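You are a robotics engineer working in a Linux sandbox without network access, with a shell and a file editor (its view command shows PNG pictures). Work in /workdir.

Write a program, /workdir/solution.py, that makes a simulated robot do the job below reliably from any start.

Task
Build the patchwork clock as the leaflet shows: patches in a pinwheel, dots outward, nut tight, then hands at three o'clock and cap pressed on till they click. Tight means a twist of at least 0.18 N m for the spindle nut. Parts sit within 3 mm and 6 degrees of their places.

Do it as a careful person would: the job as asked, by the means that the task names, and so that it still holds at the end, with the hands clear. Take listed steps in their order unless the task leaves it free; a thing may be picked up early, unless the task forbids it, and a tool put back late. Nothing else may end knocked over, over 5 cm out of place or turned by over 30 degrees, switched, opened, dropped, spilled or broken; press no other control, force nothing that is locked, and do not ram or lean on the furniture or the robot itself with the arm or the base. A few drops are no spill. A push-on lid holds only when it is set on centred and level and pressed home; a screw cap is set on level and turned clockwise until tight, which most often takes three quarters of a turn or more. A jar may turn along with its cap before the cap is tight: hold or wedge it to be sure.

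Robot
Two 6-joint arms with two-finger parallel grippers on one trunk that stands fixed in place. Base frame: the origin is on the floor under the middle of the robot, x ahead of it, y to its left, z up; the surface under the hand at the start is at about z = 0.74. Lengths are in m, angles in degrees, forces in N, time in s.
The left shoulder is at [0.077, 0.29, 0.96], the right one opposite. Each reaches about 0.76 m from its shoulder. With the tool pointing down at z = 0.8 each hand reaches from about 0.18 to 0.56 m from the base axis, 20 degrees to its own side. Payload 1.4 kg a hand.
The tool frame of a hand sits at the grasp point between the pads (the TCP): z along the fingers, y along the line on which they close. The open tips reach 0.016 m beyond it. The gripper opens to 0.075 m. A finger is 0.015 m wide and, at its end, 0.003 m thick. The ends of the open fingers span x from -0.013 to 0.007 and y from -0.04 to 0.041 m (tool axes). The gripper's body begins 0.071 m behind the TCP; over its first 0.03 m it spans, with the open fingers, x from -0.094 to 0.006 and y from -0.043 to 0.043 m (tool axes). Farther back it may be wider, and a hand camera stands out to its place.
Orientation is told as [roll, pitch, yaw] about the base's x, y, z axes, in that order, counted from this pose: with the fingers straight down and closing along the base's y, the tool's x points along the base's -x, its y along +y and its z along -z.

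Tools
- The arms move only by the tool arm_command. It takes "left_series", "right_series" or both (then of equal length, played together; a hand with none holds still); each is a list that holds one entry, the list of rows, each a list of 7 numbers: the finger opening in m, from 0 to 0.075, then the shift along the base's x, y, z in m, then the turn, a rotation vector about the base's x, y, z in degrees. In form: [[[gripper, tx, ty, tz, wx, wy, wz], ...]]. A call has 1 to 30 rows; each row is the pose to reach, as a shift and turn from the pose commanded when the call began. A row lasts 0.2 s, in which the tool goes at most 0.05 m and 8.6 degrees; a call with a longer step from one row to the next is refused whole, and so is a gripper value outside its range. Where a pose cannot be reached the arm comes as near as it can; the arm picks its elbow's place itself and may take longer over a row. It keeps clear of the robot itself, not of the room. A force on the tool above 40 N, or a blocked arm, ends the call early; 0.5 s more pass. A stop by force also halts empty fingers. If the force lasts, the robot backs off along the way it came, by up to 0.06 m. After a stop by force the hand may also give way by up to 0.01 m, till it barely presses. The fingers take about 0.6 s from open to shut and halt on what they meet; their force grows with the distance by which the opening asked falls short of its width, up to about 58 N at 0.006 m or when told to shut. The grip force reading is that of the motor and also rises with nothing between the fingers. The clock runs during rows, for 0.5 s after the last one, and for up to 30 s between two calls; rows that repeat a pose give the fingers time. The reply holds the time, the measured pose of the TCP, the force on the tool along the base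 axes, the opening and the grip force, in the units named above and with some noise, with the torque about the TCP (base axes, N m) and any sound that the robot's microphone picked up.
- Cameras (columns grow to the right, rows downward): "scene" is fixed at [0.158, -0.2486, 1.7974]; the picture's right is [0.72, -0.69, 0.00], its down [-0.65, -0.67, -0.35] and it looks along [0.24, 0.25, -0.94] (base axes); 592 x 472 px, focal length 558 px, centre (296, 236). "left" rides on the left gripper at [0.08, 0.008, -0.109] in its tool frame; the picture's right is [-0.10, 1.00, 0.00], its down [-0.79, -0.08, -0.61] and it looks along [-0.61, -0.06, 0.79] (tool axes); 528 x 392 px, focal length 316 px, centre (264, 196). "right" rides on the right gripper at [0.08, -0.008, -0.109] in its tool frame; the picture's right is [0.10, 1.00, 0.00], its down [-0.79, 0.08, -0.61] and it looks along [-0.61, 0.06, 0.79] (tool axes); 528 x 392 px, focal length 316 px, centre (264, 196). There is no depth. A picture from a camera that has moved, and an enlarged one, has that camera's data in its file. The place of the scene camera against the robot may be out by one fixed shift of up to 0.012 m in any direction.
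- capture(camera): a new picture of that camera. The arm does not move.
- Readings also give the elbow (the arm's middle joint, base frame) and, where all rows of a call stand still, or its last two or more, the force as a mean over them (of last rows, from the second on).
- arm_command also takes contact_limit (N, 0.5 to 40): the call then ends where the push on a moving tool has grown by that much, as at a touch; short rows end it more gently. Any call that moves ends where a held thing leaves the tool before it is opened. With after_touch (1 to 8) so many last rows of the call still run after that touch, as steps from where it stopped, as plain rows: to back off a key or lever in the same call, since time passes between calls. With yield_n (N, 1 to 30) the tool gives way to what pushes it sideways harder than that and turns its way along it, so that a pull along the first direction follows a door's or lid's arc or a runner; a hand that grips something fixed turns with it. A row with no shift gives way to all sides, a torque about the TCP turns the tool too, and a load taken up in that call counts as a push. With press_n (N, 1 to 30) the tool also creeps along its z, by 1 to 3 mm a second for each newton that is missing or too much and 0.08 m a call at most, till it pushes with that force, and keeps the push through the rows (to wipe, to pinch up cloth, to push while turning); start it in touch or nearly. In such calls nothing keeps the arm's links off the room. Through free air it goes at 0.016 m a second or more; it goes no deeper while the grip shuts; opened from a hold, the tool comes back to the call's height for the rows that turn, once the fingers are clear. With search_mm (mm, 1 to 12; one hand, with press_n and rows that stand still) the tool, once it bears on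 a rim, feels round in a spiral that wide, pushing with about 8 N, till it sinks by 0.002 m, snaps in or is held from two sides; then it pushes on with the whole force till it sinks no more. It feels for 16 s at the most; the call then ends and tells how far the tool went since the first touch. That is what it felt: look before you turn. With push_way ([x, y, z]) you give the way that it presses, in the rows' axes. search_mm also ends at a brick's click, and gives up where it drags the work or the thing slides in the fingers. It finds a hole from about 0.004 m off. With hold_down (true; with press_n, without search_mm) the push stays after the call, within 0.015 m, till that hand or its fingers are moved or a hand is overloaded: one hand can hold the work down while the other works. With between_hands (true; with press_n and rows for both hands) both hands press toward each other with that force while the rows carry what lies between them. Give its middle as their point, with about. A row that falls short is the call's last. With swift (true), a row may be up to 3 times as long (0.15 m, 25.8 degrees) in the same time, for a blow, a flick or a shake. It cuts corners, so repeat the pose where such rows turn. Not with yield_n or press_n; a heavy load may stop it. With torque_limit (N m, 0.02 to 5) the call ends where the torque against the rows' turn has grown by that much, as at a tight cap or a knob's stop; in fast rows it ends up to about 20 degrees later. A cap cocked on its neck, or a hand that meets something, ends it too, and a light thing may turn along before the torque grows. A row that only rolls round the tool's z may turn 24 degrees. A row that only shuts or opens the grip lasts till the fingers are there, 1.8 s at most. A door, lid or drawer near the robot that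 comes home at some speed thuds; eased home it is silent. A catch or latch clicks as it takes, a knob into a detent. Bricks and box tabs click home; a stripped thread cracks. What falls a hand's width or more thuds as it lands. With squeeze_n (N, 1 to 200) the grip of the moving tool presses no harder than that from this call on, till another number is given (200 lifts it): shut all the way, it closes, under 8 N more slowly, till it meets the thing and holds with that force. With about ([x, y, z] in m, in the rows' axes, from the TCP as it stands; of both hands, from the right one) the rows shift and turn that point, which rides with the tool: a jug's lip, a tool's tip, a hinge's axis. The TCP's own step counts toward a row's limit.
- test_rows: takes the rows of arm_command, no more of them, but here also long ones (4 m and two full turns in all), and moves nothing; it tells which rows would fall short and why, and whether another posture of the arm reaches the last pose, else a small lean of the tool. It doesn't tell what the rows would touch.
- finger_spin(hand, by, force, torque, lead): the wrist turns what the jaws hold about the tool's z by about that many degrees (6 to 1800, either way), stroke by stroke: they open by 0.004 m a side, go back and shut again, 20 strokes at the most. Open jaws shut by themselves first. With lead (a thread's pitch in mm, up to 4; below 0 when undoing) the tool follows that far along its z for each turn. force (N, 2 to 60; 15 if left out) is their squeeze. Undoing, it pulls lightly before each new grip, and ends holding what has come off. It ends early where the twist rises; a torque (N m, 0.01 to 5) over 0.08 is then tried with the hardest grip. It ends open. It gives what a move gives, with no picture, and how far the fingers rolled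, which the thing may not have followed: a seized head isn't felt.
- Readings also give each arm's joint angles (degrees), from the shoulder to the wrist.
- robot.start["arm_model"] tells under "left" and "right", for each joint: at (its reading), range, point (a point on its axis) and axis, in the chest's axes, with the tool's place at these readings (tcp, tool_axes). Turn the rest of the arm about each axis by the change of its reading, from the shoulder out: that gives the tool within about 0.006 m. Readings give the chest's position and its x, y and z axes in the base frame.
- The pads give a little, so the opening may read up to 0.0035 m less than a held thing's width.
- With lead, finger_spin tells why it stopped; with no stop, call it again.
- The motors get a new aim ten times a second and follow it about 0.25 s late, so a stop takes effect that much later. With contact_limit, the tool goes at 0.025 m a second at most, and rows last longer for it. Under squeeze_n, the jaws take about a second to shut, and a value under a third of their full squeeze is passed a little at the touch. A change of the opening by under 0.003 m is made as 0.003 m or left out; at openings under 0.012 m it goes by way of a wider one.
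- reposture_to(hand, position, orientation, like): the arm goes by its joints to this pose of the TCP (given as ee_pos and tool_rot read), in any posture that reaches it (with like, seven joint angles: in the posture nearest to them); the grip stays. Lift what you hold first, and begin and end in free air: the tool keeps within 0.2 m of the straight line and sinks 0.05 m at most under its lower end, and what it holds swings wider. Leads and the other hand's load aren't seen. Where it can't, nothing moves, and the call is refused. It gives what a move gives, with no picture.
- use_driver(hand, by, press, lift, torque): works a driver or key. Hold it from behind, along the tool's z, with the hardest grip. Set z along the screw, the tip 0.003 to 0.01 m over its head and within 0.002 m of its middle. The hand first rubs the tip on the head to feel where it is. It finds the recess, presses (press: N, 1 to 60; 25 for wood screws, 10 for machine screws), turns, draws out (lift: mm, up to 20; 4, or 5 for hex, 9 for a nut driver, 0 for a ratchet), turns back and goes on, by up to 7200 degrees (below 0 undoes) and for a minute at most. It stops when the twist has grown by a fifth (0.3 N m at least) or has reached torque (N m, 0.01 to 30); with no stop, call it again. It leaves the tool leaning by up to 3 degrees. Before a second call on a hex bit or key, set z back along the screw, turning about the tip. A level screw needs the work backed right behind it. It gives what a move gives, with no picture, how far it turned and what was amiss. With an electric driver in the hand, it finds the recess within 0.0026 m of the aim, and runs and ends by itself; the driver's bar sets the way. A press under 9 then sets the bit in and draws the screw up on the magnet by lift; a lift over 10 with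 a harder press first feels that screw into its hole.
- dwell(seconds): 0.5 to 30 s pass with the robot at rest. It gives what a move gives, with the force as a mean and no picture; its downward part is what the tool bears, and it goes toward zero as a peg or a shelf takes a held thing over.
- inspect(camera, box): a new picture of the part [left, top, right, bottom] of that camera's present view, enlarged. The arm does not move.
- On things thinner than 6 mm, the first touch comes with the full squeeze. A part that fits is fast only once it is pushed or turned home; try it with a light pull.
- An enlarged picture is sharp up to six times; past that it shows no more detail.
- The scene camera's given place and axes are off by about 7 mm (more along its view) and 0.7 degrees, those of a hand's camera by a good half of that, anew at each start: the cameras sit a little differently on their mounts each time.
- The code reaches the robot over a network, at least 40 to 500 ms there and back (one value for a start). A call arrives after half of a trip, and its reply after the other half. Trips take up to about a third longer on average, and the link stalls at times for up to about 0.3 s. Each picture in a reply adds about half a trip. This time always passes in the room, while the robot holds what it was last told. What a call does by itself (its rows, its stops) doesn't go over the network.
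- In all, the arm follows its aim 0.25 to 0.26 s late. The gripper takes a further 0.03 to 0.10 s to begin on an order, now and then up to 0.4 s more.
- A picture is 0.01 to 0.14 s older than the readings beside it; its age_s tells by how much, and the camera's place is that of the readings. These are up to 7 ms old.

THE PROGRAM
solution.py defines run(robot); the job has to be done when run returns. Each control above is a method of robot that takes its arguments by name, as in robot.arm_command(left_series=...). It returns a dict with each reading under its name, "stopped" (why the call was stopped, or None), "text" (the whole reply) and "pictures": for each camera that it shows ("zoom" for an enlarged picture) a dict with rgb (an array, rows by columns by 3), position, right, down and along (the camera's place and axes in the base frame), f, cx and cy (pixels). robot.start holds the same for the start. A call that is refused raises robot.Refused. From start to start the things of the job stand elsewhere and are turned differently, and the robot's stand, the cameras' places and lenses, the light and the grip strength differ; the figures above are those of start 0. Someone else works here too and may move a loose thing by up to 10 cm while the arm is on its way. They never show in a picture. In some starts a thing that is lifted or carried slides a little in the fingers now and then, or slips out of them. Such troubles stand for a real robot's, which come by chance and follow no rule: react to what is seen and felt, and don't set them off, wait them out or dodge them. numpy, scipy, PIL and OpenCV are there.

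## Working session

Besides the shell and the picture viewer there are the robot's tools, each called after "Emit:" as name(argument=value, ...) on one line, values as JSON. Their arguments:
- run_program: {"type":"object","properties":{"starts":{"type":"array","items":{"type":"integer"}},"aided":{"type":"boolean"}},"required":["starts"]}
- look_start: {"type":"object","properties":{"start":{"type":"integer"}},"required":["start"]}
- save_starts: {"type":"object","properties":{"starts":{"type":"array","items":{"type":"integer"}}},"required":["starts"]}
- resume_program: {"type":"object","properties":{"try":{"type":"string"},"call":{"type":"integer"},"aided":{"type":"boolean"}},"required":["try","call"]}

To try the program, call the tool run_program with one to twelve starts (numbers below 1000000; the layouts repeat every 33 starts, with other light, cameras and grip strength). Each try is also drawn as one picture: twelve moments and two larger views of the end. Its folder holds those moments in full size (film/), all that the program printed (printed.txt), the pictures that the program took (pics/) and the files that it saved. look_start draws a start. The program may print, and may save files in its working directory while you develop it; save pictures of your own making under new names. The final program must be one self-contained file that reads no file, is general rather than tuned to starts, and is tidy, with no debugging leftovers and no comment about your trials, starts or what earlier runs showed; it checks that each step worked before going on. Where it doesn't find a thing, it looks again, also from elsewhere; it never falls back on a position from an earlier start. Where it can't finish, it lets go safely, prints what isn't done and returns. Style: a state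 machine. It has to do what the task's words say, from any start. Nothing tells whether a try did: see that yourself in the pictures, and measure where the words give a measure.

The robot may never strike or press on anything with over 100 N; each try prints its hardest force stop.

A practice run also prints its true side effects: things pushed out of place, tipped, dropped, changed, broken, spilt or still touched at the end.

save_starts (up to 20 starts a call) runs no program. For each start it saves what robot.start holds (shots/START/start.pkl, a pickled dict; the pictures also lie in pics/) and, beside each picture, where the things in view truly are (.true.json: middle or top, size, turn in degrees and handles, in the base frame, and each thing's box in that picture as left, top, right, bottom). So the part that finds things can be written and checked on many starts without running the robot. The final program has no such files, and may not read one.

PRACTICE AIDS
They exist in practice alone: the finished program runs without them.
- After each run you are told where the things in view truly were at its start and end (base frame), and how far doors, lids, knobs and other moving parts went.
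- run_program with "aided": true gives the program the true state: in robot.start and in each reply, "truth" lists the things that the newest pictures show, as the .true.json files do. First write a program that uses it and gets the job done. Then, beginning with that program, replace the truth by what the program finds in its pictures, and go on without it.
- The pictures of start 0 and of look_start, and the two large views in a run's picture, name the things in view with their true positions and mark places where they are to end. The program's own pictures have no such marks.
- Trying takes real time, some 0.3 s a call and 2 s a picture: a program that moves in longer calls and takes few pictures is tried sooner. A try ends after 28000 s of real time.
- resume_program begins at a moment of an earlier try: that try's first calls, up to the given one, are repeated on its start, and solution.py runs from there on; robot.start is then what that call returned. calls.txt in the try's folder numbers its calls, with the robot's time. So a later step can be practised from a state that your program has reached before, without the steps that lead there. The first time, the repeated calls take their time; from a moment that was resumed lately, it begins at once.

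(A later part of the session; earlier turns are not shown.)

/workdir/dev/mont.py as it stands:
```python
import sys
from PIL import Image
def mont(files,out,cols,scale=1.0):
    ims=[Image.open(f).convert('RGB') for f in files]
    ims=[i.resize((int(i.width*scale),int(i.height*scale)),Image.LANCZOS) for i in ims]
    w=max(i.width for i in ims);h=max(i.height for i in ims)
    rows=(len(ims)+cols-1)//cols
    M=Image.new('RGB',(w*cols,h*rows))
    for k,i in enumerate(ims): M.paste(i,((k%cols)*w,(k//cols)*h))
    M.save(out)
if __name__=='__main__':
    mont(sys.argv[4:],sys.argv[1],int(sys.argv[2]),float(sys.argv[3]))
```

```bash
cd /workdir && P=runs/062_start309/pics; ls $P | grep png | sort -n | awk -F_ '($1>=940&&$1<=966)' | tr '\n' ' '; python3 dev/mont.py dev/m1.png 2 1.3 $P/944_left.png $P/949_left.png $P/958_left.png $P/963_left.png; sed -n 895,935p runs/062_start309/calls.txt | tr '\n' ';'
```

```text
944_left.png 945_zoom.png 947_left.png 949_left.png 958_left.png 959_zoom.png 961_left.png 963_left.png 895 1408.2 s arm_command;896 1408.5 s capture;897 1410.4 s arm_command;898 1410.8 s capture;899 1413.5 s arm_command;900 1425.2 s arm_command;901 1427.7 s arm_command;902 1429.2 s arm_command;903 1431.7 s arm_command;904 1438.7 s arm_command;905 1442.8 s arm_command;906 1443.8 s reposture_to;907 1444.2 s capture;908 1445.0 s inspect;909 1447.9 s arm_command;910 1448.3 s capture;911 1450.2 s arm_command;912 1450.5 s capture;913 1452.4 s arm_command;914 1452.8 s capture;915 1454.6 s arm_command;916 1455.0 s capture;917 1456.8 s arm_command;918 1457.2 s capture;919 1459.9 s arm_command;920 1470.4 s arm_command;921 1472.9 s arm_command;922 1474.3 s arm_command;923 1476.8 s arm_command;924 1483.8 s arm_command;925 1487.7 s arm_command;926 1488.8 s reposture_to;927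 1489.1 s capture;928 1489.9 s inspect;929 1492.8 s arm_command;930 1493.2 s capture;931 1495.1 s arm_command;932 1495.5 s capture;933 1498.5 s arm_command;934 1508.2 s arm_command;935 1510.4 s arm_command;
```

View /workdir/dev/m1.png

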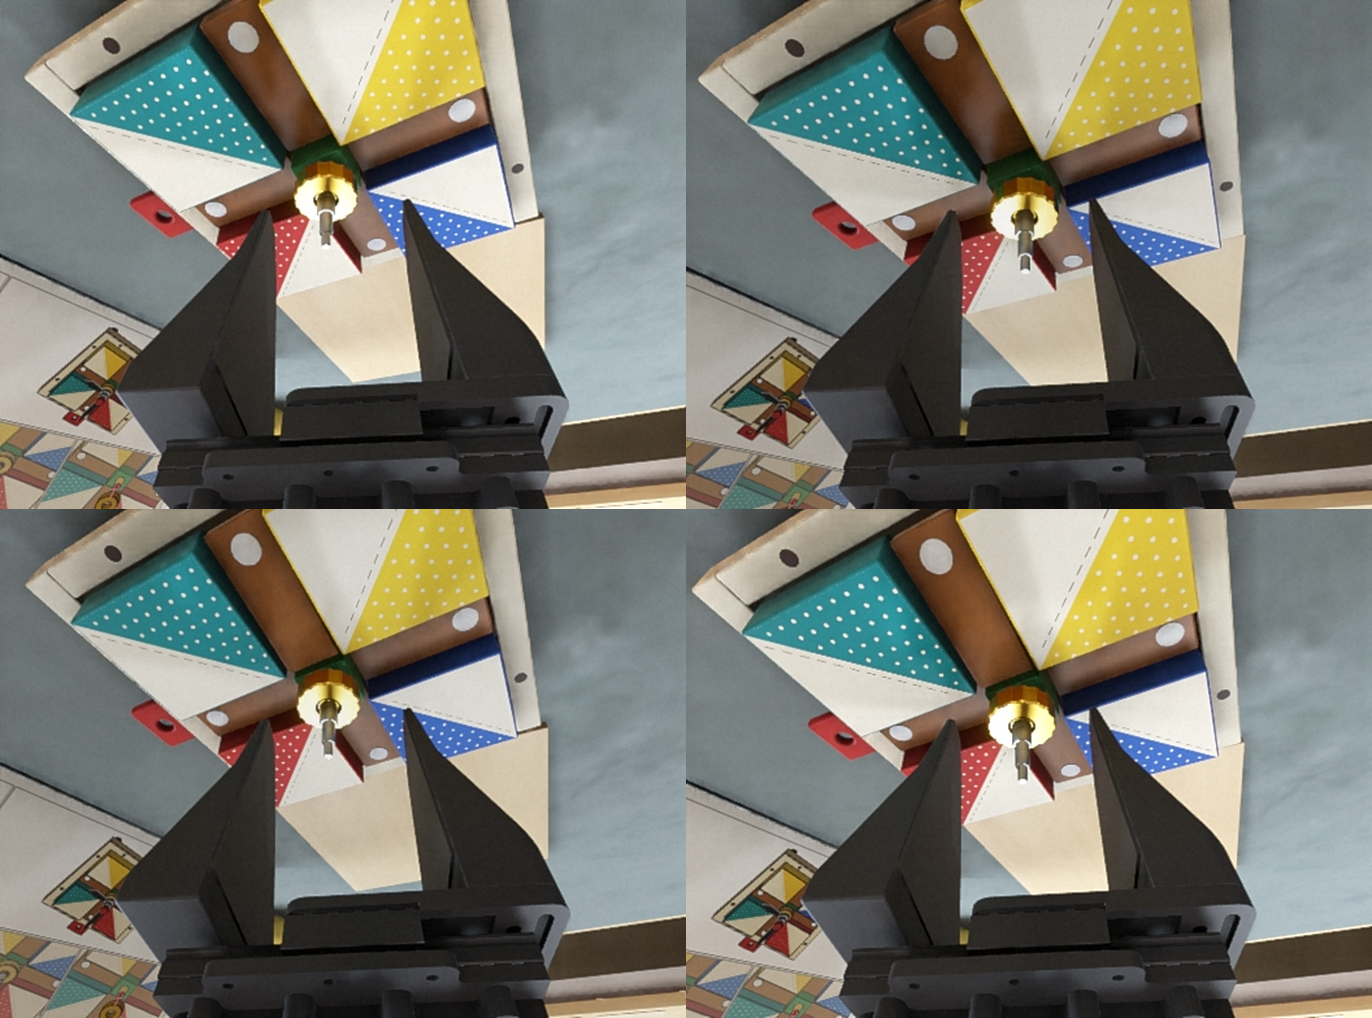

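```bash
cd /workdir && sed -n 876,894p runs/062_start309/calls.txt | tr '\n' ';'; echo; cat src/d_arm.py; grep -n "def tamping" -A32 src/f_plan.py; cat > solution.py <<'E'
def run(robot):
    r=robot.start
    print({k:v for k,v in r.items() if k.startswith('left') or k in('text','stopped')})
    robot.capture(camera='left')
    robot.inspect(camera='scene',box=[200,190,330,290])
E
```

```text
876 1360.4 s arm_command;877 1364.3 s arm_command;878 1365.4 s reposture_to;879 1365.7 s capture;880 1366.5 s inspect;881 1369.7 s arm_command;882 1370.1 s capture;883 1372.0 s arm_command;884 1372.5 s capture;885 1375.1 s arm_command;886 1385.2 s arm_command;887 1387.9 s arm_command;888 1389.4 s arm_command;889 1391.9 s arm_command;890 1398.9 s arm_command;891 1403.0 s arm_command;892 1404.1 s reposture_to;893 1404.5 s capture;894 1405.2 s inspect;
from c_vision import *  #DEV


# ---------------------------------------------------------------- the arms

LOWEST = np.array([-120, -80, 24, -85, -85, -115])
HIGHEST = np.array([120, 112, 168, 85, 85, 115])
# The leads that keep a joint sliding and creeping, and the least one-row pulse that moves it; forward, then backward.
SLIDING = np.array([[0.55, 1.6, 0.85, 1.4, 1.3, 0.9], [0.55, 2.0, 1.2, 1.35, 1.3, 0.95]])
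CREEPING = np.array([[0.6, 1.8, 0.85, 1.2, 1.25, 0.85], [0.6, 2.5, 1.15, 1.35, 1.25, 0.9]])
BREAKAWAY = np.array([[0.9, 2.5, 1.3, 1.4, 1.6, 1.1], [0.9, 3.1, 1.5, 1.3, 1.6, 1.1]])
PULSE_GAIN = np.array([0.55, 0.85, 0.85, 0.45, 0.5, 0.55])
STIFFNESS = np.array([80, 80, 80, 10, 10, 10]) * DEG
WIDE_OPEN = 75.0
TIPS = 12 * Z  # the point between the fingertips, in the tool's frame


class Trouble(Exception):
    """A step did not work."""


class Stopped(Trouble):
    """A move was ended early by what the arm felt."""


def linkage(side, q):
    """A point on each joint's axis, the axes, and the tool's pose."""
    R1 = rz(q[0])
    R2 = R1 @ ry(q[1])
    R3 = R2 @ ry(q[2] - 90)
    R4 = R3 @ ry(q[3] - 90)
    R5 = R4 @ rx(q[4])
    R = R5 @ rz(q[5]) @ DOWN
    points = np.cumsum([(60, 300 * side, 960), R1[:, 0] * 20, R2[:, 2] * 264, R3 @ (245, 0, 60),
                        R4[:, 2] * -74, (0, 0, 0), R @ (44, 0, 166.3)], axis=0)
    return points[:6], np.array([Z, R1[:, 1], R1[:, 1], R1[:, 1], R4[:, 0], R5[:, 2]]), pose(R, points[6])


def forward(side, q):
    return linkage(side, q)[2]


def inverse(side, T):
    """The joint angles that give a pose of the tool, or None if it is too far away."""
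    upper, fore = 264, math.hypot(245, 60)
    wrist = T[:3, 3] - T[:3, :3] @ (44, 0, 166.3) - (60, 300 * side, 960)
    swing = math.atan2(wrist[1], wrist[0]) / DEG
    M = rz(-swing) @ T[:3, :3] @ DOWN
    pitch = math.atan2(M[0, 2], M[2, 2])
    out, up = math.hypot(*wrist[:2]) + 74 * math.sin(pitch) - 20, wrist[2] + 74 * math.cos(pitch)
    bend = (out ** 2 + up ** 2 - upper ** 2 - fore ** 2) / (2 * upper * fore)
    if abs(bend) > 1:
        return None
    bend = math.acos(bend)
    shoulder = math.atan2(out, up) - math.atan2(fore * math.sin(bend), upper + fore * math.cos(bend))
    elbow = bend + math.atan2(60, 245)
    return np.array([swing * DEG, shoulder, elbow, pitch + math.pi - shoulder - elbow,
                     math.atan2(-M[1, 2], math.hypot(M[1, 0], M[1, 1])), math.atan2(M[1, 0], M[1, 1])]) / DEG


def jacobian(side, q, point):
    points, axes, _ = linkage(side, q)
    return np.c_[np.cross(axes, point - points) * DEG, axes].T


def drag(leads, q, direction):
    """The leads that move the joints some way at some angles; the shoulder's friction grows with the arm's reach."""
    points = linkage(1, q)[0]
    load = (1, 0.27 + norm((points[3] - points[1])[:2]) / 590, 1, 1, 1, 1)
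    return np.where(direction > 0, *leads) * np.clip(direction / 0.03, -1, 1) * load


def camera_pose(picture):
    u, _, v = np.linalg.svd(np.array([picture["right"], picture["down"], picture["along"]]).T)
    return pose(u @ v, np.array(picture["position"]) * 1000)


class Arm:
    """One arm, steered joint by joint so that each joint's friction can be allowed for."""

    def __init__(self, robot, name):
        self.robot, self.name, self.side = robot, name, 1 if name == "left" else -1
        self.sliding, self.creeping, self.breakaway = SLIDING.copy(), CREEPING.copy(), BREAKAWAY.copy()
        self.offsets, self.boost, self.bracing = np.zeros(6), np.zeros(6), {-1: 0.0, 0: 0.0, 1: 0.0}
        self.opening, self.clicked = WIDE_OPEN, False
        self._read(robot.start)
        self.aim, self.first_picture = self.q, robot.start["pictures"][name]
        self.mount = inv(self.tool) @ camera_pose(self.first_picture)
        self.rest = inverse(self.side, pose(DOWN, (250, 400 * self.side, 970)))

    def _read(self, reply):
        def reading(key):
            return np.array(reply[f"{self.name}_{key}"], float)

        roll, pitch, yaw = reading("tool_rot")
        T = pose(rz(yaw) @ ry(pitch) @ rx(roll) @ DOWN, reading("ee_pos") * 1000)
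        q = (np.delete(reading("joint angles"), 2) - (0, 0, 0, 0, 90, 0)) * (-self.side, 1, 1, 1, self.side, self.side)
        J = jacobian(self.side, q, T[:3, 3])
        self.q = q + np.linalg.solve(J.T @ J + 4 * np.eye(6), J.T @ step_between(forward(self.side, q), T))
        self.width, self.twist = 1000 * float(reading("grip_width")), reading("ft_torque")[2]
        self.force, self.torque = reading("ft_force"), reading("ft_torque")  #DEV
        self.clicked |= any(sound in str(reply.get("heard")) for sound in ("snap", "click"))
        heard(self, reply)  #DEV

    @property
    def tool(self):
        return self.tool_at(self.q)

    @property
    def tips(self):
        return apply(self.tool, TIPS)

    @property
    def camera(self):
        return self.tool @ self.mount

    @property
    def empty(self):
        return self.width < 1

    def tool_at(self, q):
        return forward(self.side, q + self.offsets)

    def joints_for(self, T):
        q = inverse(self.side, T)
        if q is None or (q - self.offsets < LOWEST).any() or (q - self.offsets > HIGHEST).any():
            return None
        return q - self.offsets

    def jacobian(self, point):
        return jacobian(self.side, self.q + self.offsets, point)

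    def lead_for(self, point, force, q):
        """How far the joints' aims must lead at some angles to push a point down with a force."""
        return -force / 1000 / DEG * jacobian(self.side, q + self.offsets, point)[2] / STIFFNESS

    def synchronise(self):
        """Aims the arm at where it stands, so that the aim is known."""
        T = forward(self.side, self.q)
        R = T[:3, :3] @ DOWN
        angles = [math.atan2(R[2, 1], R[2, 2]) / DEG, -math.asin(R[2, 0]) / DEG, math.atan2(R[1, 0], R[0, 0]) / DEG]
        self.aim = self.q
        self._read(self.robot.reposture_to(hand=self.name, position=(T[:3, 3] / 1000).tolist(), orientation=angles))

    def spaced(self, start, targets, pace=44.0, turn_pace=7.8):
        """The targets, with rows put between them so that none is too long."""
        rows = []
        for target in targets:
            step = np.abs(target - start).max() / 15
            for q in (start, target):
                speed = jacobian(self.side, q, forward(self.side, q)[:3, 3]) @ (target - start)
                step = max(step, norm(speed[:3]) / pace, norm(speed[3:]) / turn_pace)
            rows += list(np.linspace(start, target, int(step) + 2)[1:])
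            start = target
        return rows

    def play(self, aims, **options):
        """Aims the joints at each of the given angles in turn, a row each."""
        aims = self.spaced(self.aim, np.clip(aims, LOWEST - 3, HIGHEST + 3))
        while aims:
            start, rows = forward(self.side, self.aim), []
            while aims and len(rows) < 30 and not (rows and norm(rows[-1][4:]) > 165):
                self.aim = aims.pop(0)
                step = step_between(start, forward(self.side, self.aim))
                rows.append([self.opening / 1000, *(step[:3] / 1000).tolist(), *step[3:].tolist()])
            reply = self.robot.arm_command(**{f"{self.name}_series": [rows]}, **options)
            self._read(reply)
            if reply["stopped"] or "out of reach" in reply["text"]:
                self.synchronise()
                aims = self.spaced(self.aim, aims)
            if reply["stopped"]:
                raise Stopped(f"the {self.name} arm was stopped: {reply['stopped']}")

    def sinking(self, point):
        """How a point that rides with the tool moves for each millimetre that the shoulder alone lowers it."""
        way = self.jacobian(point)[:3, 1]
        return way / -way[2]

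    def sink(self, point, depth, force):
        """Lowers a point from the shoulder by a depth, pushes with a force and eases off; tells how far it sank."""
        before, shoulder, rate = self.q, np.eye(6)[1], self.jacobian(point)[2]
        start, lead = before + drag(self.sliding, before, shoulder), self.lead_for(point, force, before)
        end = start - shoulder * depth / rate[1]
        self.play([*np.linspace(start, end, 3), *np.linspace(end, end + lead, 4 + int(force / 6))[1:], end + lead])
        note("  sank", depth, force, self.q - before, self.jacobian(point)[:3] @ (self.q - before), self.force)  #DEV
        self.play([self.q])
        return rate @ (before - self.q)

    def circling(self, point, step, count):
        """Joint angles that take the tool clockwise round and down a thread through a point, as far as it can go."""
        path, tool = [], shifted(self.tool, -point)
        for turned in step * np.arange(1, count + 1):
            q = self.joints_for(pose(rz(-turned), point - Z * THREAD_LEAD * turned / 360) @ tool)
            if q is None or (q < LOWEST + 4).any():
                break
            path.append(q)
        return path

    def bear_along(self, path, point, force, **options):
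        """Moves through joint angles while pushing a point down; the push stays."""
        steps = np.diff(path, axis=0, prepend=[self.q])
        aims = [q + drag(self.sliding, q, step) + self.lead_for(point, force, q) for q, step in zip(path, steps)]
        self.play(aims + aims[-1:], **options)

    def rub(self, shifts, point, force):
        """Takes the tool through some shifts from where it stands, while pushing a point down; the push stays."""
        path = [self.joints_for(shifted(self.tool, shift)) for shift in shifts]
        self.bear_along([q for q in path if q is not None] or [self.q], point, force)

    def glide(self, targets, pace=30.0, free=True):
        """Moves through joint targets with a lead against friction, which moves in free air refine."""
        if np.abs(targets - self.q).max() < 6:
            path, leads, usual = np.linspace(self.q, targets[-1], 6)[1:], self.creeping, CREEPING
        else:
            path, leads, usual = np.array(self.spaced(self.q, targets, pace, 6.5)), self.sliding, SLIDING
        steps = np.diff(path, axis=0, prepend=[self.q])
        aims = [q + drag(leads, q, step) for q, step in zip(path, steps)]
        q0 = self.q  #DEV
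        self.play([self.q + 0.7 * drag(leads, self.q, steps[0])] + aims + [aims[-1], path[-1]])
        moved("glide", self, q0, path, leads.copy(), free)  #DEV
        if free:
            for joint in np.flatnonzero(np.abs(steps[-3:].sum(0)) * (np.abs(steps[-1]) > 0.1) > 0.8):
                way = int(steps[-1, joint] < 0)
                leads[way, joint] += 0.25 * np.clip((path[-1] - self.q)[joint] * (1 - 2 * way), -0.6, 0.6)
            np.clip(leads, 0.4 * usual, 1.8 * usual, out=leads)

    def line_to(self, T, pace=12.0, free=True):
        start = self.tool
        step = step_between(start, T)
        shares = np.linspace(0, 1, int(max(norm(step[:3]) / pace, norm(step[3:]) / 6)) + 2)[1:]
        path = [inverse(self.side, stepped(start, step * share)) for share in shares]
        if any(q is None for q in path):
            raise Trouble("a straight move is out of reach")
        self.glide([q - self.offsets for q in path], pace * 1.2, free)

    def nudge(self, change, free=True):
        """Moves joints by less than their dead bands, with a pulse of one row."""
        start, sign = self.q, np.sign(change) * (np.abs(change) > 0.025)
        boost = np.maximum(self.boost * sign, 0) * (not free)
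        pulse = drag(self.breakaway, start, sign) + sign * (boost + np.abs(change) / PULSE_GAIN)
        # A jerk of the shoulder shakes a stretched elbow loose, unless that is braced against it.
        pulse[2] += self.bracing[sign[1]]
        self.play([start, start + pulse, start + change])
        if not sign[2]:
            self.bracing[sign[1]] = np.clip(pulse[2] - 0.4 * np.clip(self.q[2] - start[2], -1.2, 1.2), -1, 1)
        self.boost = sign * np.minimum(boost + 0.3, 1.2) * ((self.q - start) * sign < 0.3 * np.abs(change))
        moved("nudge", self, start, change, self.breakaway.copy(), free)  #DEV
        if free:
            for joint in np.flatnonzero(sign):
                short = (start + change - self.q)[joint] * sign[joint] / PULSE_GAIN[joint]
                self.breakaway[int(sign[joint] < 0), joint] += 0.5 * np.clip(short, -0.6, 0.6)
            self.breakaway = np.clip(self.breakaway, 0.5 * BREAKAWAY, 1.9 * BREAKAWAY)

    def correct(self, point, error, tolerance, free=True):
        """Moves a point that rides with the tool by a small step, with the finest joints that will do."""
        if norm(error[:3]) > 10 or norm(error[3:]) > 5:
            self.line_to(stepped(pose(p=point), error) @ shifted(self.tool, -point), 8, free)
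            return
        J, wanted = self.jacobian(point) / tolerance[:, None], error / tolerance
        for joints in ([3, 4], [3, 4, 5], [0, 3, 4, 5], [1, 3, 4], [1, 3, 4, 5], [0, 1, 3, 4, 5], list(range(6))):
            change, A = np.zeros(6), J[:, joints]
            change[joints] = np.linalg.solve(A.T @ A + 0.01 * np.eye(len(joints)), A.T @ wanted)
            if np.abs(J @ change - wanted).max() < 0.85:
                break
        if np.abs(change).max() > 1.5:
            self.glide([self.q + change], 8, free)
        else:
            self.nudge(change, free)

    def open_to(self, opening):
        self.opening = min(opening, WIDE_OPEN)
        self.play([self.q] * 3)

    def grip(self, squeeze):
        self.opening, self.clicked = 0.0, False
        self.play([self.q] * 7, squeeze_n=squeeze)

    def _view(self, picture):
        return View(picture, self.camera, gripper_hulls(self.width, inv(self.mount)))

    def shows(self, points):
        return self._view(self.first_picture).shows(points)

    def look(self):
        return self._view(self.robot.capture(camera=self.name)["pictures"][self.name])

    def zoom(self, points, margin):
        """An enlarged picture that holds some points of the room and a margin round them."""
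        full, points = self.first_picture, apply(inv(self.camera), points)
        centre = np.array([full["cx"], full["cy"]])
        pixels = full["f"] * points[:, :2] / np.maximum(points[:, 2:], 1) + centre
        half = np.ptp(pixels, axis=0) / 2 + margin * full["f"] / max(points[:, 2].mean(), 1)
        half = centre * np.clip((half / centre).max(), 1 / 6, 1)
        middle = np.clip((pixels.min(0) + pixels.max(0)) / 2, half, 2 * centre - half)
        box = [round(value) for value in (*(middle - half), *(middle + half))]
        return self._view(self.robot.inspect(camera=self.name, box=box)["pictures"]["zoom"])


def fit_offsets(arms, sightings):
    """Sets the joint offsets and camera tilts with which all sightings of the clock agree; gives the misfit."""
    tips = pose(p=15 * Z)

    def settings(x, arm):
        own = x[4:].reshape(2, 9)[arms.index(arm)]
        return own[:6], tips @ pose(turn(own[6:])) @ inv(tips) @ arm.mount

    def residuals(x):
        clock, rows = pose(rz(x[3]), x[:3] + CLOCK_FLOOR * Z), []
        for arm, q, T in sightings:
            offsets, mount = settings(x, arm)
            rows += list(step_between(clock, forward(arm.side, q + offsets) @ mount @ T) * (1, 1, 1, 4, 4, 4))
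        return np.r_[rows, x[2] / 0.3, x[4:] / np.tile([2] * 6 + [0.4] * 3, 2)]

    if any(sum(seen is arm for seen, _, _ in sightings) < 2 for arm in arms):
        raise Trouble("too few views of the clock")
    arm, q, T = sightings[0]
    first = arm.tool_at(q) @ arm.mount @ T
    result = least_squares(residuals, np.r_[first[:2, 3], 0, yaw_of(first), np.zeros(18)], loss="soft_l1", f_scale=2)
    for arm in arms:
        arm.offsets, arm.mount = settings(result.x, arm)
    note("offsets", result.x, result.fun[:6 * len(sightings)].reshape(-1, 6).std(0))  #DEV
    return np.abs(result.fun[:6 * len(sightings)]).max()
234:    def tamping(self, seat):
235-        """The best way to hold the shut fingers over a seat; the choice's pose is the tool's in the clock's frame."""
236-        poses = [shifted(seat @ grasp_pose(self.part, azimuth, pitch), 16 * Z)
237-                 for azimuth in (0, 180, 30, -30, 150, -150) for pitch in (6, 18)]
238-        return cheapest(Choice(strain(arm, self.bench.clock @ shifted(T, 20 * Z), True) + i / 20, arm, T, 0.0)
239-                        for arm in self.arms for i, T in enumerate(poses))
240-
241-    def tumbled_grasp(self):
242-        """The grasp with which a part that lies on its side or back can be turned farthest toward upright."""
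243-        part, found = self.part, []
244-        up = max((sign * axis for axis in (X, Y, Z) for sign in (1, -1)), key=lambda axis: part.T[2, :3] @ axis)
245-        past_middle = min(np.ptp(part.body @ up) / 2 - 2, 6)
246-        lying = pose(turn_onto(Z, up), part.hub - up * part.tips)
247-        azimuths = range(0, 360, 15 if up[2] and not part.symmetry else 90)
248-        for arm, azimuth, pitch in itertools.product(self.arms, azimuths, (-42, -25, 0, 15, 30, 42)):
249-            grasp = lying @ grasp_pose(part, azimuth, pitch)
250-            by_faces, along_blade = abs(grasp[2, 1]) > 0.5, part.shape.bladed and abs(grasp[0, 1]) > 0.5
251-            grasp = grasp if by_faces else shifted(grasp, -up * past_middle)
252-            choice = Choice() if along_blade else self.taking(arm, part.T, grasp)
253-            if choice.arm:
254-                poor_view = part.shape.bladed and by_faces and grasp[0, 0] < 0
255-                toppling = part.kind == "strip" and abs(grasp[0, 1]) < 0.5
256-                cost = self.righting(arm, grasp).cost + self.shunned(arm, grasp) + 1.5 * poor_view + 5 * toppling
257-                found.append(replace(choice, cost=choice.cost + cost))
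258-        return cheapest(found)
259-
260-    def first_grasp(self):
261-        """The grasp that begins the best way to the seat, straight or by a stage on the table."""
262-        if tilt_of(self.part.T) > TUMBLED:
263-            return self.tumbled_grasp()
264-        if self.bench.threaded(self.part, self.part.T):
265-            return self.direct(self.part.T)
266-        best = self.direct(self.part.T)
```

Emit:
resume_program(try="062_start309", call=885, aided=true)

```text
start 309: the program ran to its end; ended at 1376 s after 2 calls; force stops 0; side effects: clock nut is still touched; picture: runs/063_start309/film.png
truly, at the start (base frame, m): clock board middle [0.45, 0.05, 0.782], turned -91.0 degrees; clock patch middle [0.413, 0.246, 0.758], turned -19.0 degrees; clock patch middle [0.282, 0.303, 0.752], turned -89.0 degrees; clock patch middle [0.548, 0.205, 0.758], turned 117.0 degrees; clock patch middle [0.518, 0.325, 0.758], turned 93.0 degrees; hour strip middle [0.532, -0.146, 0.753], turned 38.0 degrees; hour strip middle [0.584, -0.266, 0.753], turned -178.0 degrees; hour strip middle [0.55, -0.208, 0.753], turned -90.0 degrees; hour strip middle [0.526, -0.267, 0.753], turned 131.0 degrees; centre square middle [0.437, -0.078, 0.755], turned -98.0 degrees; spindle nut middle [0.473, -0.161, 0.75], turned 15.0 degrees; hour hand middle [0.385, -0.114, 0.757], turned -90.0 degrees; minute hand middle [0.34, -0.239, 0.745], turned 148.0 degrees; spindle cap middle [0.454, -0.231, 0.752], turned -70.0 degrees; patch board middle [0.456, 0.262, 0.743], turned -95.0 degrees; clock parts board middle [0.48, -0.18, 0.746], turned -90.0 degrees
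truly, at the end (base frame, m): clock board middle [0.449, 0.049, 0.782], turned -91.0 degrees; clock patch middle [0.478, 0.089, 0.776], turned -91.0 degrees; clock patch middle [0.476, 0.008, 0.776], turned 179.0 degrees; clock patch middle [0.395, 0.009, 0.776], turned 89.0 degrees; clock patch middle [0.397, 0.091, 0.776], turned -1.0 degrees; hour strip middle [0.396, 0.05, 0.771], turned 89.0 degrees; hour strip middle [0.437, 0.09, 0.771], turned -1.0 degrees; hour strip middle [0.477, 0.048, 0.771], turned -91.0 degrees; hour strip middle [0.436, 0.009, 0.771], turned 179.0 degrees; centre square middle [0.436, 0.049, 0.779], turned -91.0 degrees; spindle nut middle [0.437, 0.049, 0.796], turned -163.0 degrees; hour hand middle [0.385, -0.114, 0.757], turned -90.0 degrees; minute hand middle [0.34, -0.239, 0.745], turned 148.0 degrees; spindle cap middle [0.454, -0.231, 0.752], turned -70.0 degrees; patch board middle [0.456, 0.262, 0.743], turned -95.0 degrees; clock parts board middle [0.48, -0.18, 0.746], turned -90.0 degrees
{'stopped': None, 'text': "time_s: 1375.1\nleft_ee_pos: [0.4358, 0.038, 0.8162]\nleft_tool_rot: [-3.8, -13.1, 71.2]\nleft_ft_force: [0.8, -0.4, 1.1]\nleft_mean force: [1.38, -0.44, 1.38]\nleft_ft_torque: [-0.01, 0.06, 0.03]\nleft_grip_width: 0.0244\nleft_finger_force: 53.7\nleft_joint angles: [34.6, 45.4, 0.0, 77.7, 56.8, 103.7, 105.4]\nleft_elbow: [0.231, 0.1819, 1.145]\nright_ee_pos: [0.2514, -0.4002, 0.9697]\nright_tool_rot: [0.0, -0.4, -0.7]\nright_ft_force: [0.0, -0.1, 0.1]\nright_mean force: [0.04, 0.04, 0.04]\nright_ft_torque: [0.0, -0.03, 0.02]\nright_grip_width: 0.0502\nright_finger_force: 0.0\nright_joint angles: [-23.3, -3.8, 0.0, 110.5, 72.9, 89.8, -22.5]\nright_elbow: [0.0619, -0.3011, 1.223]\nleft joints allow a turn about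 the tool's z of: [230.0, -10.0]\nchest position: [-0.0001, 0.0, 0.96]\nchest axes: [[1.0, 0.0, 0.0], [0.0, 1.0, 0.0], [0.0, 0.0, 1.0]]", 'left_ee_pos': [0.4358, 0.038, 0.8162], 'left_tool_rot': [-3.8, -13.1, 71.2], 'left_ft_force': [0.8, -0.4, 1.1], 'left_mean force': [1.38, -0.44, 1.38], 'left_ft_torque': [-0.01, 0.06, 0.03], 'left_grip_width': 0.0244, 'left_finger_force': 53.7, 'left_joint angles': [34.6, 45.4, 0.0, 77.7, 56.8, 103.7, 105.4], 'left_elbow': [0.231, 0.1819, 1.145], "left joints allow a turn about the tool's z of": [230.0, -10.0]}
```

Emit:
resume_program(try="062_start309", call=886, aided=true)

```text
start 309: the program ran to its end; ended at 1387 s after 2 calls; force stops 0; side effects: clock nut is still touched; picture: runs/064_start309/film.png
truly, at the start (base frame, m): clock board middle [0.45, 0.05, 0.782], turned -91.0 degrees; clock patch middle [0.413, 0.246, 0.758], turned -19.0 degrees; clock patch middle [0.282, 0.303, 0.752], turned -89.0 degrees; clock patch middle [0.548, 0.205, 0.758], turned 117.0 degrees; clock patch middle [0.518, 0.325, 0.758], turned 93.0 degrees; hour strip middle [0.532, -0.146, 0.753], turned 38.0 degrees; hour strip middle [0.584, -0.266, 0.753], turned -178.0 degrees; hour strip middle [0.55, -0.208, 0.753], turned -90.0 degrees; hour strip middle [0.526, -0.267, 0.753], turned 131.0 degrees; centre square middle [0.437, -0.078, 0.755], turned -98.0 degrees; spindle nut middle [0.473, -0.161, 0.75], turned 15.0 degrees; hour hand middle [0.385, -0.114, 0.757], turned -90.0 degrees; minute hand middle [0.34, -0.239, 0.745], turned 148.0 degrees; spindle cap middle [0.454, -0.231, 0.752], turned -70.0 degrees; patch board middle [0.456, 0.262, 0.743], turned -95.0 degrees; clock parts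 board middle [0.48, -0.18, 0.746], turned -90.0 degrees
truly, at the end (base frame, m): clock board middle [0.448, 0.048, 0.782], turned -91.0 degrees; clock patch middle [0.478, 0.088, 0.776], turned -91.0 degrees; clock patch middle [0.476, 0.007, 0.776], turned 179.0 degrees; clock patch middle [0.395, 0.009, 0.776], turned 89.0 degrees; clock patch middle [0.397, 0.09, 0.776], turned -1.0 degrees; hour strip middle [0.396, 0.049, 0.771], turned 89.0 degrees; hour strip middle [0.437, 0.089, 0.771], turned -1.0 degrees; hour strip middle [0.477, 0.047, 0.771], turned -91.0 degrees; hour strip middle [0.436, 0.005, 0.775], turned 179.0 degrees; centre square middle [0.436, 0.048, 0.779], turned -91.0 degrees; spindle nut middle [0.436, 0.048, 0.795], turned 28.0 degrees; hour hand middle [0.385, -0.114, 0.757], turned -90.0 degrees; minute hand middle [0.34, -0.239, 0.745], turned 148.0 degrees; spindle cap middle [0.454, -0.231, 0.752], turned -70.0 degrees; patch board middle [0.456, 0.262, 0.743], turned -95.0 degrees; clock parts board middle [0.48, -0.18, 0.746], turned -90.0 degrees
{'stopped': None, 'text': "time_s: 1385.2\nleft_ee_pos: [0.4336, 0.0384, 0.8146]\nleft_tool_rot: [3.0, -15.3, -98.5]\nleft_ft_force: [-4.8, 3.0, 3.8]\nleft_ft_torque: [0.15, 0.11, 0.12]\nleft_grip_width: 0.0244\nleft_finger_force: 54.0\nleft_joint angles: [35.4, 43.2, 0.0, 82.2, 44.8, 77.8, -61.7]\nleft_elbow: [0.224, 0.1841, 1.1519]\nright_ee_pos: [0.2514, -0.4002, 0.9697]\nright_tool_rot: [0.0, -0.4, -0.7]\nright_ft_force: [0.5, -0.4, 0.5]\nright_ft_torque: [0.0, 0.0, 0.01]\nright_grip_width: 0.0502\nright_finger_force: 0.0\nright_joint angles: [-23.3, -3.8, 0.0, 110.5, 72.9, 89.8, -22.5]\nright_elbow: [0.062, -0.301, 1.223]\nleft joints allow a turn about the tool's z of: [50.0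, -190.0]\nchest position: [-0.0001, 0.0, 0.96]\nchest axes: [[1.0, 0.0, 0.0], [0.0, 1.0, 0.0], [0.0, 0.0, 1.0]]", 'left_ee_pos': [0.4336, 0.0384, 0.8146], 'left_tool_rot': [3.0, -15.3, -98.5], 'left_ft_force': [-4.8, 3.0, 3.8], 'left_ft_torque': [0.15, 0.11, 0.12], 'left_grip_width': 0.0244, 'left_finger_force': 54.0, 'left_joint angles': [35.4, 43.2, 0.0, 82.2, 44.8, 77.8, -61.7], 'left_elbow': [0.224, 0.1841, 1.1519], "left joints allow a turn about the tool's z of": [50.0, -190.0]}
```

```bash
cd /workdir && cat dev/devsol.py; cat src/trace_dev.py; sed -n 1,130p src/f_plan.py; sed -n 936,960p runs/062_start309/calls.txt | tr '\n' ';'
```

```text
import os
os.environ['OPENBLAS_NUM_THREADS']='1'
import sys,traceback
sys.path.insert(0,'/workdir/src')
from g_job import *
def main(robot,resume=None,hook=None,after=None,pics=True,skip=()):
    TR["skip"]=skip
    robot=Counted(robot);TR['pics']=pics;TR['hook']=hook
    try:
        if resume: job,state=restore(resume,robot)
        else: job=Job(robot);state=job.begin
        if after: after(job,state)
        else: job.run(state)
    except StopIteration: pass
    except Exception:
        note(traceback.format_exc());print(traceback.format_exc()[-600:])
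    note('END',TR['t'])
    try: verdict(robot.capture(camera='scene').get('truth'))
    except Exception: note(traceback.format_exc())
def verdict(truth):
    if not truth: return
    c=[t for t in truth if t['name']=='clock board'][0];R=rz(c['yaw']+90);o=np.array(c['centre'])*1000-R@(12,0,0);o[2]=0
    out=[];bad=[];k=0;n=0
    for t in truth:
        p=R.T@(np.array(t['centre'])*1000-o);y=t['yaw']-c['yaw'];nm=t['name']
        if nm=='clock patch': w=rz(-90*k)@(40.5,40.5,776);y=wrap(y+90*k);k+=1
        elif nm=='hour strip': a=90*round(math.atan2(p[1],p[0])/DEG/90);w=rz(a)@(40.5,0,771);y=wrap(y-a)
        elif nm=='centre square': w=(0,0,779);y=wrap(y,90)
        elif nm=='spindle nut': w=(0,0,792.5);y=0
        elif nm=='hour hand': w=(0,-18.5,803.5);y=wrap(y)
        elif nm=='minute hand': w=(30,0,813.5);y=wrap(y)
        elif nm=='spindle cap': w=(0,0,825);y=0
        else: continue
        n+=1;d=norm(p-w);tl=min(t['tilt'],180-t['tilt']);s=f"{nm.split()[-1]} {d:.1f}/{y:.0f}/{tl}";out.append(s)
        if d>2.8 or abs(y)>5.5 or tl>5.5: bad.append(s)
    note('VERDICT','OK' if n==13 and not bad else f'BAD seen {n} {bad}');note('  truth',' '.join(out))
def is_start(robot,*ns):
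    def key(s): return np.r_[s['left_ee_pos'],s['right_ee_pos'],s['pictures']['scene']['position']]
    return any(np.abs(key(robot.start)-key(pickle.load(open(f'/workdir/shots/{n}/start.pkl','rb')))).max()<6e-4 for n in ns)
import numpy as np, cv2, os, time, pickle
np.set_printoptions(precision=2,suppress=True,linewidth=250)
TR={'f':None,'calls':0,'t':0,'n':0,'truth':{},'skip':()}
KEYS=set(['stopped','text','time_s','chest position','chest axes','pictures','arm_model','truth']+[a+b for a in('left_','right_') for b in('ee_pos','tool_rot','ft_force','ft_torque','grip_width','finger_force','joint angles','elbow')])
def note(*a):
    if TR['f'] is None: TR['f']=open('trace.txt','w',buffering=1)
    print(f"[{TR['calls']}]",*[f'{x:.2f}' if isinstance(x,float) else x for x in a],file=TR['f'])
def heard(arm,reply):
    TR['t']=reply.get('time_s')
    for k in reply:
        if k not in KEYS: KEYS.add(k);note('   KEY',k,str(reply[k])[:100])
    for l in reply['text'].split('\n'):
        if l and not l.startswith(('left_','right_','time_s','chest','left joints allow','right joints allow')): note('   TEXT',l[:400])
def show(tag,*fits,view=None):
    if not TR.get('pics'): return
    v=view or fits[0].view;im=v.rgb.copy()
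    for k,f in enumerate(fits):
        e=f.edges
        for u,q,d in zip(e.pixels,e.quality,e.offset):
            im[int(round(u[1])),int(round(u[0]))]=c=(0,255,255) if q>.15 and abs(d)<1.5*f.noise else (255,0,255)
            if v.f>400: cv2.circle(im,tuple(int(x) for x in np.rint(u*8)),5,c,-1,cv2.LINE_AA,3)
    t=f"{TR['calls']} {tag} "+' '.join(f'{f.score:.2f}' for f in fits)
    cv2.putText(im,t,(3,385),0,.5,(0,0,0),3);cv2.putText(im,t,(3,385),0,.5,(255,255,255))
    os.makedirs('dbg',exist_ok=True);TR['n']+=1
    cv2.imwrite(f"dbg/{TR['calls']:04d}_{TR['n']%100:02d}_{tag.replace(' ','-')}.jpg",im[...,::-1],[cv2.IMWRITE_JPEG_QUALITY,90,cv2.IMWRITE_JPEG_SAMPLING_FACTOR,cv2.IMWRITE_JPEG_SAMPLING_FACTOR_444])
def keep(tag,**kw):
    if not TR.get('pics'): return
    os.makedirs('keep',exist_ok=True)
    for k,v in kw.items():
        if hasattr(v,'rgb'): kw[k]=dict(rgb=v.rgb,f=v.f,cx=v.centre[0]+.5,cy=v.centre[1]+.5,camera=v.camera,gripper=[(h.corners,h.planes,h.black) for h in v.gripper],blockers=[(h.corners,h.planes,h.black) for h in v.blockers])
    pickle.dump(kw,open(f"keep/{TR['calls']:04d}_{tag.replace(' ','-')}.pkl",'wb'))
class Counted:
    def __init__(s,robot): s._r=robot;s.start=robot.start;s.Refused=robot.Refused
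    def __getattr__(s,k):
        f=getattr(s._r,k)
        def g(**kw):
            TR['calls']+=1;r=f(**kw)
            for t in r.get('truth') or []: TR['truth'][t['name']]=t;TR.setdefault('all',{})[(t['name'],*np.round(t['centre'],2))]=t
            return r
        return g
class _P(pickle.Pickler):
    def persistent_id(s,o): return 'robot' if isinstance(o,Counted) else None
def checkpoint(job,state):
    note('STATE',state.__name__,'t',TR['t'],'cpu',time.process_time())
    t=TR['truth']
    if job.bench.parts[0].attempts and all(k in t for k in('clock board','centre square')):
        y=float((t['centre square']['yaw']-t['clock board']['yaw']+45)%90-45)
        if y!=TR.get('sq'): TR['sq']=y;note('  TRUE square',y,'clock',t['clock board']['yaw'],job.part and job.part.name,'before',state.__name__)
    os.makedirs('ck',exist_ok=True)
    for a in job.arms: a.first_picture['rgb']=None
    with open(f"ck/{TR['calls']:04d}_{state.__name__}.pkl",'wb') as f: _P(f).dump(job)
    for a in job.arms: a.first_picture['rgb']=np.zeros((392,528,3),np.uint8)
    if TR.get('hook'): TR['hook'](job,state)
def restore(path,robot):
    class U(pickle.Unpickler):
        def persistent_load(s,i): return robot
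    job=U(open(path,'rb')).load();n,st=os.path.basename(path)[:-4].split('_',1);TR['calls']=int(n)
    import e_world
    for a in job.arms: a.first_picture['rgb']=np.zeros((392,528,3),np.uint8)
    for p,q in zip(job.bench.parts,e_world.parts_in_order()):
        for k,v in vars(q).items():
            if k in('shape','seats','tips','ledges','body','hub') or not hasattr(p,k): setattr(p,k,v)
    fresh=e_world.Bench()
    for k,v in vars(fresh).items():
        if k.endswith('shape') or not hasattr(job.bench,k): setattr(job.bench,k,v)
    if robot is not None:
        import g_job
        st0=robot.start;robot.start=pickle.load(open('/workdir/shots/0/start.pkl','rb'));j=g_job.Job(robot);robot.start=st0
        for o,n in [(job,j)]+list(zip(job.arms,j.arms)):
            for k,v in vars(n).items():
                if not hasattr(o,k): setattr(o,k,v)
    return job,getattr(job,st,None)
def dump_world(job):
    from a_geometry import yaw_of,tilt_of,apply
    for p in job.bench.parts:
        note('   ',p.name,*((apply(p.T,p.shape.middle),yaw_of(p.T),tilt_of(p.T)) if p.T is not None else ('missing',)))
def tell_choice(job,tag,c,T):
    if c.arm is None: return note(tag,'none')
    note(tag,c.arm.name,float(c.cost),'open',float(c.opening),c.T[:3,3],*(('q',c.arm.joints_for(T@c.T),'pitch',float(np.degrees(np.arctan2(-c.T[2,0],-c.T[2,2])))) if T is not None else ()))
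def moved(kind,arm,q0,what,par,free):
    with open('moves.pkl','ab') as f: pickle.dump((TR['calls'],kind,arm.name,q0,what,arm.q,par,free,arm.force,arm.torque),f)
from e_world import *  #DEV


# ---------------------------------------------------------------- planning

HOVER = 32.0
STROKE_HOVER = 16.0
SLIDE = 45.0
RELAY_COST = 3.0
PITCHES = (-42, -30, -20, -10, 0, 6, 12, 18, 24, 30, 36, 42)
HUB_FACET = 22.5  # a hand's hub rolls in the fingers unless it is gripped at a multiple of this angle
TRUNK_FRONT, TRUNK_TOP = 165.0, 960.0
FINGER_Z, FINGER_REAR, FINGER_THICKNESS = np.array(FINGER_SECTIONS)[::-1].T


def gripper_corners(opening):
    half = [(x, opening / 2 + y, z) for z, rear, thick in FINGER_SECTIONS
            for x in (rear, FINGER_FRONT) for y in (0, thick)]
    half = np.array(half + [(6, 48, -57), (-94, 48, -57), (99, 32, -94), (113, 32, -114)])
    return np.r_[half, half * (1, -1, 1)]


def clearance(T, narrowest, widest, points):
    """How far the gripper stays from some points while its fingers move between two openings."""
    x, y, z = apply(inv(T), points).T
    y = np.abs(y)
    finger = np.max([x - FINGER_FRONT, 0.75 * (np.interp(z, FINGER_Z, FINGER_REAR) - x), narrowest / 2 - y,
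                     y - widest / 2 - np.interp(z, FINGER_Z, FINGER_THICKNESS), z - FINGER_Z[-1]], axis=0)
    palm = np.max([np.abs(x + 44) - 53, y - 51, z + 54], axis=0)
    camera = np.max([np.abs(x - 56) - 60, y - 36, z + 88], axis=0)
    return np.min([finger, palm, camera], initial=50)


OUTER_CORNERS = gripper_corners(50)


def strain(arm, T, fine=False):
    """The cost of a tool pose for its nearness to the joints' limits and the trunk; fine work needs a bent elbow."""
    q = arm.joints_for(T)
    if q is None or T[1, 3] * arm.side < -230:
        return math.inf
    cost = 2.5 * np.exp(-np.minimum(q - LOWEST, HIGHEST - q) / (5, 5, 8, 4, 5, 5)).sum()
    cost += fine * 1.8 * math.exp((38 - q[2]) / 9)
    if T[0, 3] < 380:
        corners = apply(forward(arm.side, q), OUTER_CORNERS)
        gap = np.maximum(corners[:, 0] - TRUNK_FRONT, corners[:, 2] - TRUNK_TOP).min()
        cost += 4 * math.exp(-gap / 10) if gap > -10 else math.inf
    return cost


def grasp_pose(part, azimuth, pitch, along=0.0):
    """The tool in the part's frame; the azimuth is the way that the camera faces."""
    R = ry(-pitch) @ DOWN
    lowest = min((R @ (x, 0, FINGER_Z[-1]))[2] for x in (FINGER_FRONT, FINGER_REAR[-1]))
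    pad = R @ (0.5 + max(pitch, 0) / 12, 0, 12)
    return pose(rz(azimuth)) @ pose(R, (along - pad[0], 0, part.tips - lowest))


def width_across(part, grasp):
    return np.ptp(part.body @ grasp[:3, 1])


@dataclass
class Choice:
    """An arm, a pose (its meaning is the planner's), the opening that has room there, and a cost."""
    cost: float = math.inf
    arm: Arm = None
    T: np.ndarray = None
    opening: float = WIDE_OPEN


def cheapest(choices):
    return min([Choice(), *choices], key=lambda choice: choice.cost)


class Planner:
    """Weighs the ways to take one part and to put it somewhere."""

    def __init__(self, bench, arms, part):
        self.bench, self.arms, self.part = bench, arms, part
        self.points = bench.obstacles(part.shape)
        self._near = {}

    def room(self, T, width, rise):
        """The cost of a tool pose and of the way to it for their nearness to things, and the best opening."""
        key = tuple(np.rint(T[:2, 3] / 40))
        if key not in self._near:
            self._near[key] = self.points[norm(self.points[:, :2] - np.multiply(key, 40), axis=1) < 140]
        points, found = self._near[key], []
        corners = apply(T, gripper_corners(width + 10))
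        if corners[:, 2].min() < TABLE - 0.5 or self.bench.near_leaflet(corners):
            return math.inf, 0
        points = points[points[:, 2] > corners[:, 2].min() - 0.5]
        for spare, penalty in ((8, 0), (5, 0.3), (3, 1.0)):
            opening = min(width + 2 * spare, WIDE_OPEN)
            gap = min(clearance(shifted(T, rise * share), width, opening, points) for share in (0, 0.35))
            found.append((penalty + 4 * math.exp(-gap / 1.5) if gap > -1.5 else math.inf, opening))
            if gap > 4:
                break
        return min(found)

    def grasps(self, any_way=False):
        """Grasps with their costs; any_way adds those that are only fit for moving the part about."""
        part = self.part
        step = {"square": 90, "patch": 90, "strip": 90 if any_way else 180, "hand": HUB_FACET}.get(part.kind, 15)
        offsets = (0, -10) if part.kind in ("strip", "patch") and not any_way else (0,)
        for azimuth, pitch, along in itertools.product(np.arange(0, 360, step), PITCHES, offsets):
            over_blade = part.kind == "hand" and abs(wrap(azimuth, 180)) > 30
            grasp = shifted(grasp_pose(part, azimuth, pitch, along), 1.7 * over_blade * Z)
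            if any_way:
                yield ((pitch - 6) / 26) ** 2 + 1.5 * over_blade, grasp
            elif not over_blade:
                yield self.unfitness(grasp) - along / 25, grasp

    def unfitness(self, grasp):
        """The cost of seating a part with a grasp that gives the camera a poor view of it."""
        pitch = math.atan2(-grasp[2, 0], -grasp[2, 2]) / DEG
        askew = abs(math.asin(np.clip(grasp[0, 1], -1, 1))) / DEG
        if askew > {"strip": 50, "hand": 35}.get(self.part.kind, 90):
            return math.inf
        return ((pitch - 6) / 14) ** 2 + self.part.shape.bladed * (askew / (25 if grasp[0, 0] > 0 else 17)) ** 2

    def taking(self, arm, T, grasp):
        """The best way to close on the part at a pose; the choice's pose is the tool's in the part's frame."""
        tool, width, found = T @ grasp, width_across(self.part, grasp), []
        slope, pivot = math.asin(tool[2, 1]) / DEG, pose(p=apply(tool, TIPS))
        fair_roll = 6 if self.part.kind == "strip" else 12  # a strip flips between fingers that meet it aslant
        for lift, roll in itertools.product((0, 2.5, 5), (0,) if tilt_of(T) < 1 else (0, slope / 2, slope)):
            rolled = pivot @ pose(turn(unit(np.cross(Z, tool[:3, 1])) * roll), lift * Z) @ inv(pivot) @ tool
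            rise = way_out(rolled)
936 1511.5 s reposture_to;937 1513.0 s arm_command;938 1514.2 s arm_command;939 1515.7 s arm_command;940 1518.3 s arm_command;941 1520.4 s arm_command;942 1521.9 s arm_command;943 1522.2 s capture;944 1523.0 s inspect;945 1527.0 s arm_command;946 1528.1 s reposture_to;947 1528.5 s inspect;948 1531.5 s arm_command;949 1531.8 s inspect;950 1533.5 s arm_command;951 1533.9 s inspect;952 1535.6 s arm_command;953 1536.0 s inspect;954 1538.7 s arm_command;955 1539.1 s inspect;956 1541.2 s arm_command;957 1541.5 s inspect;958 1543.2 s arm_command;959 1543.6 s inspect;960 1545.3 s arm_command;
```

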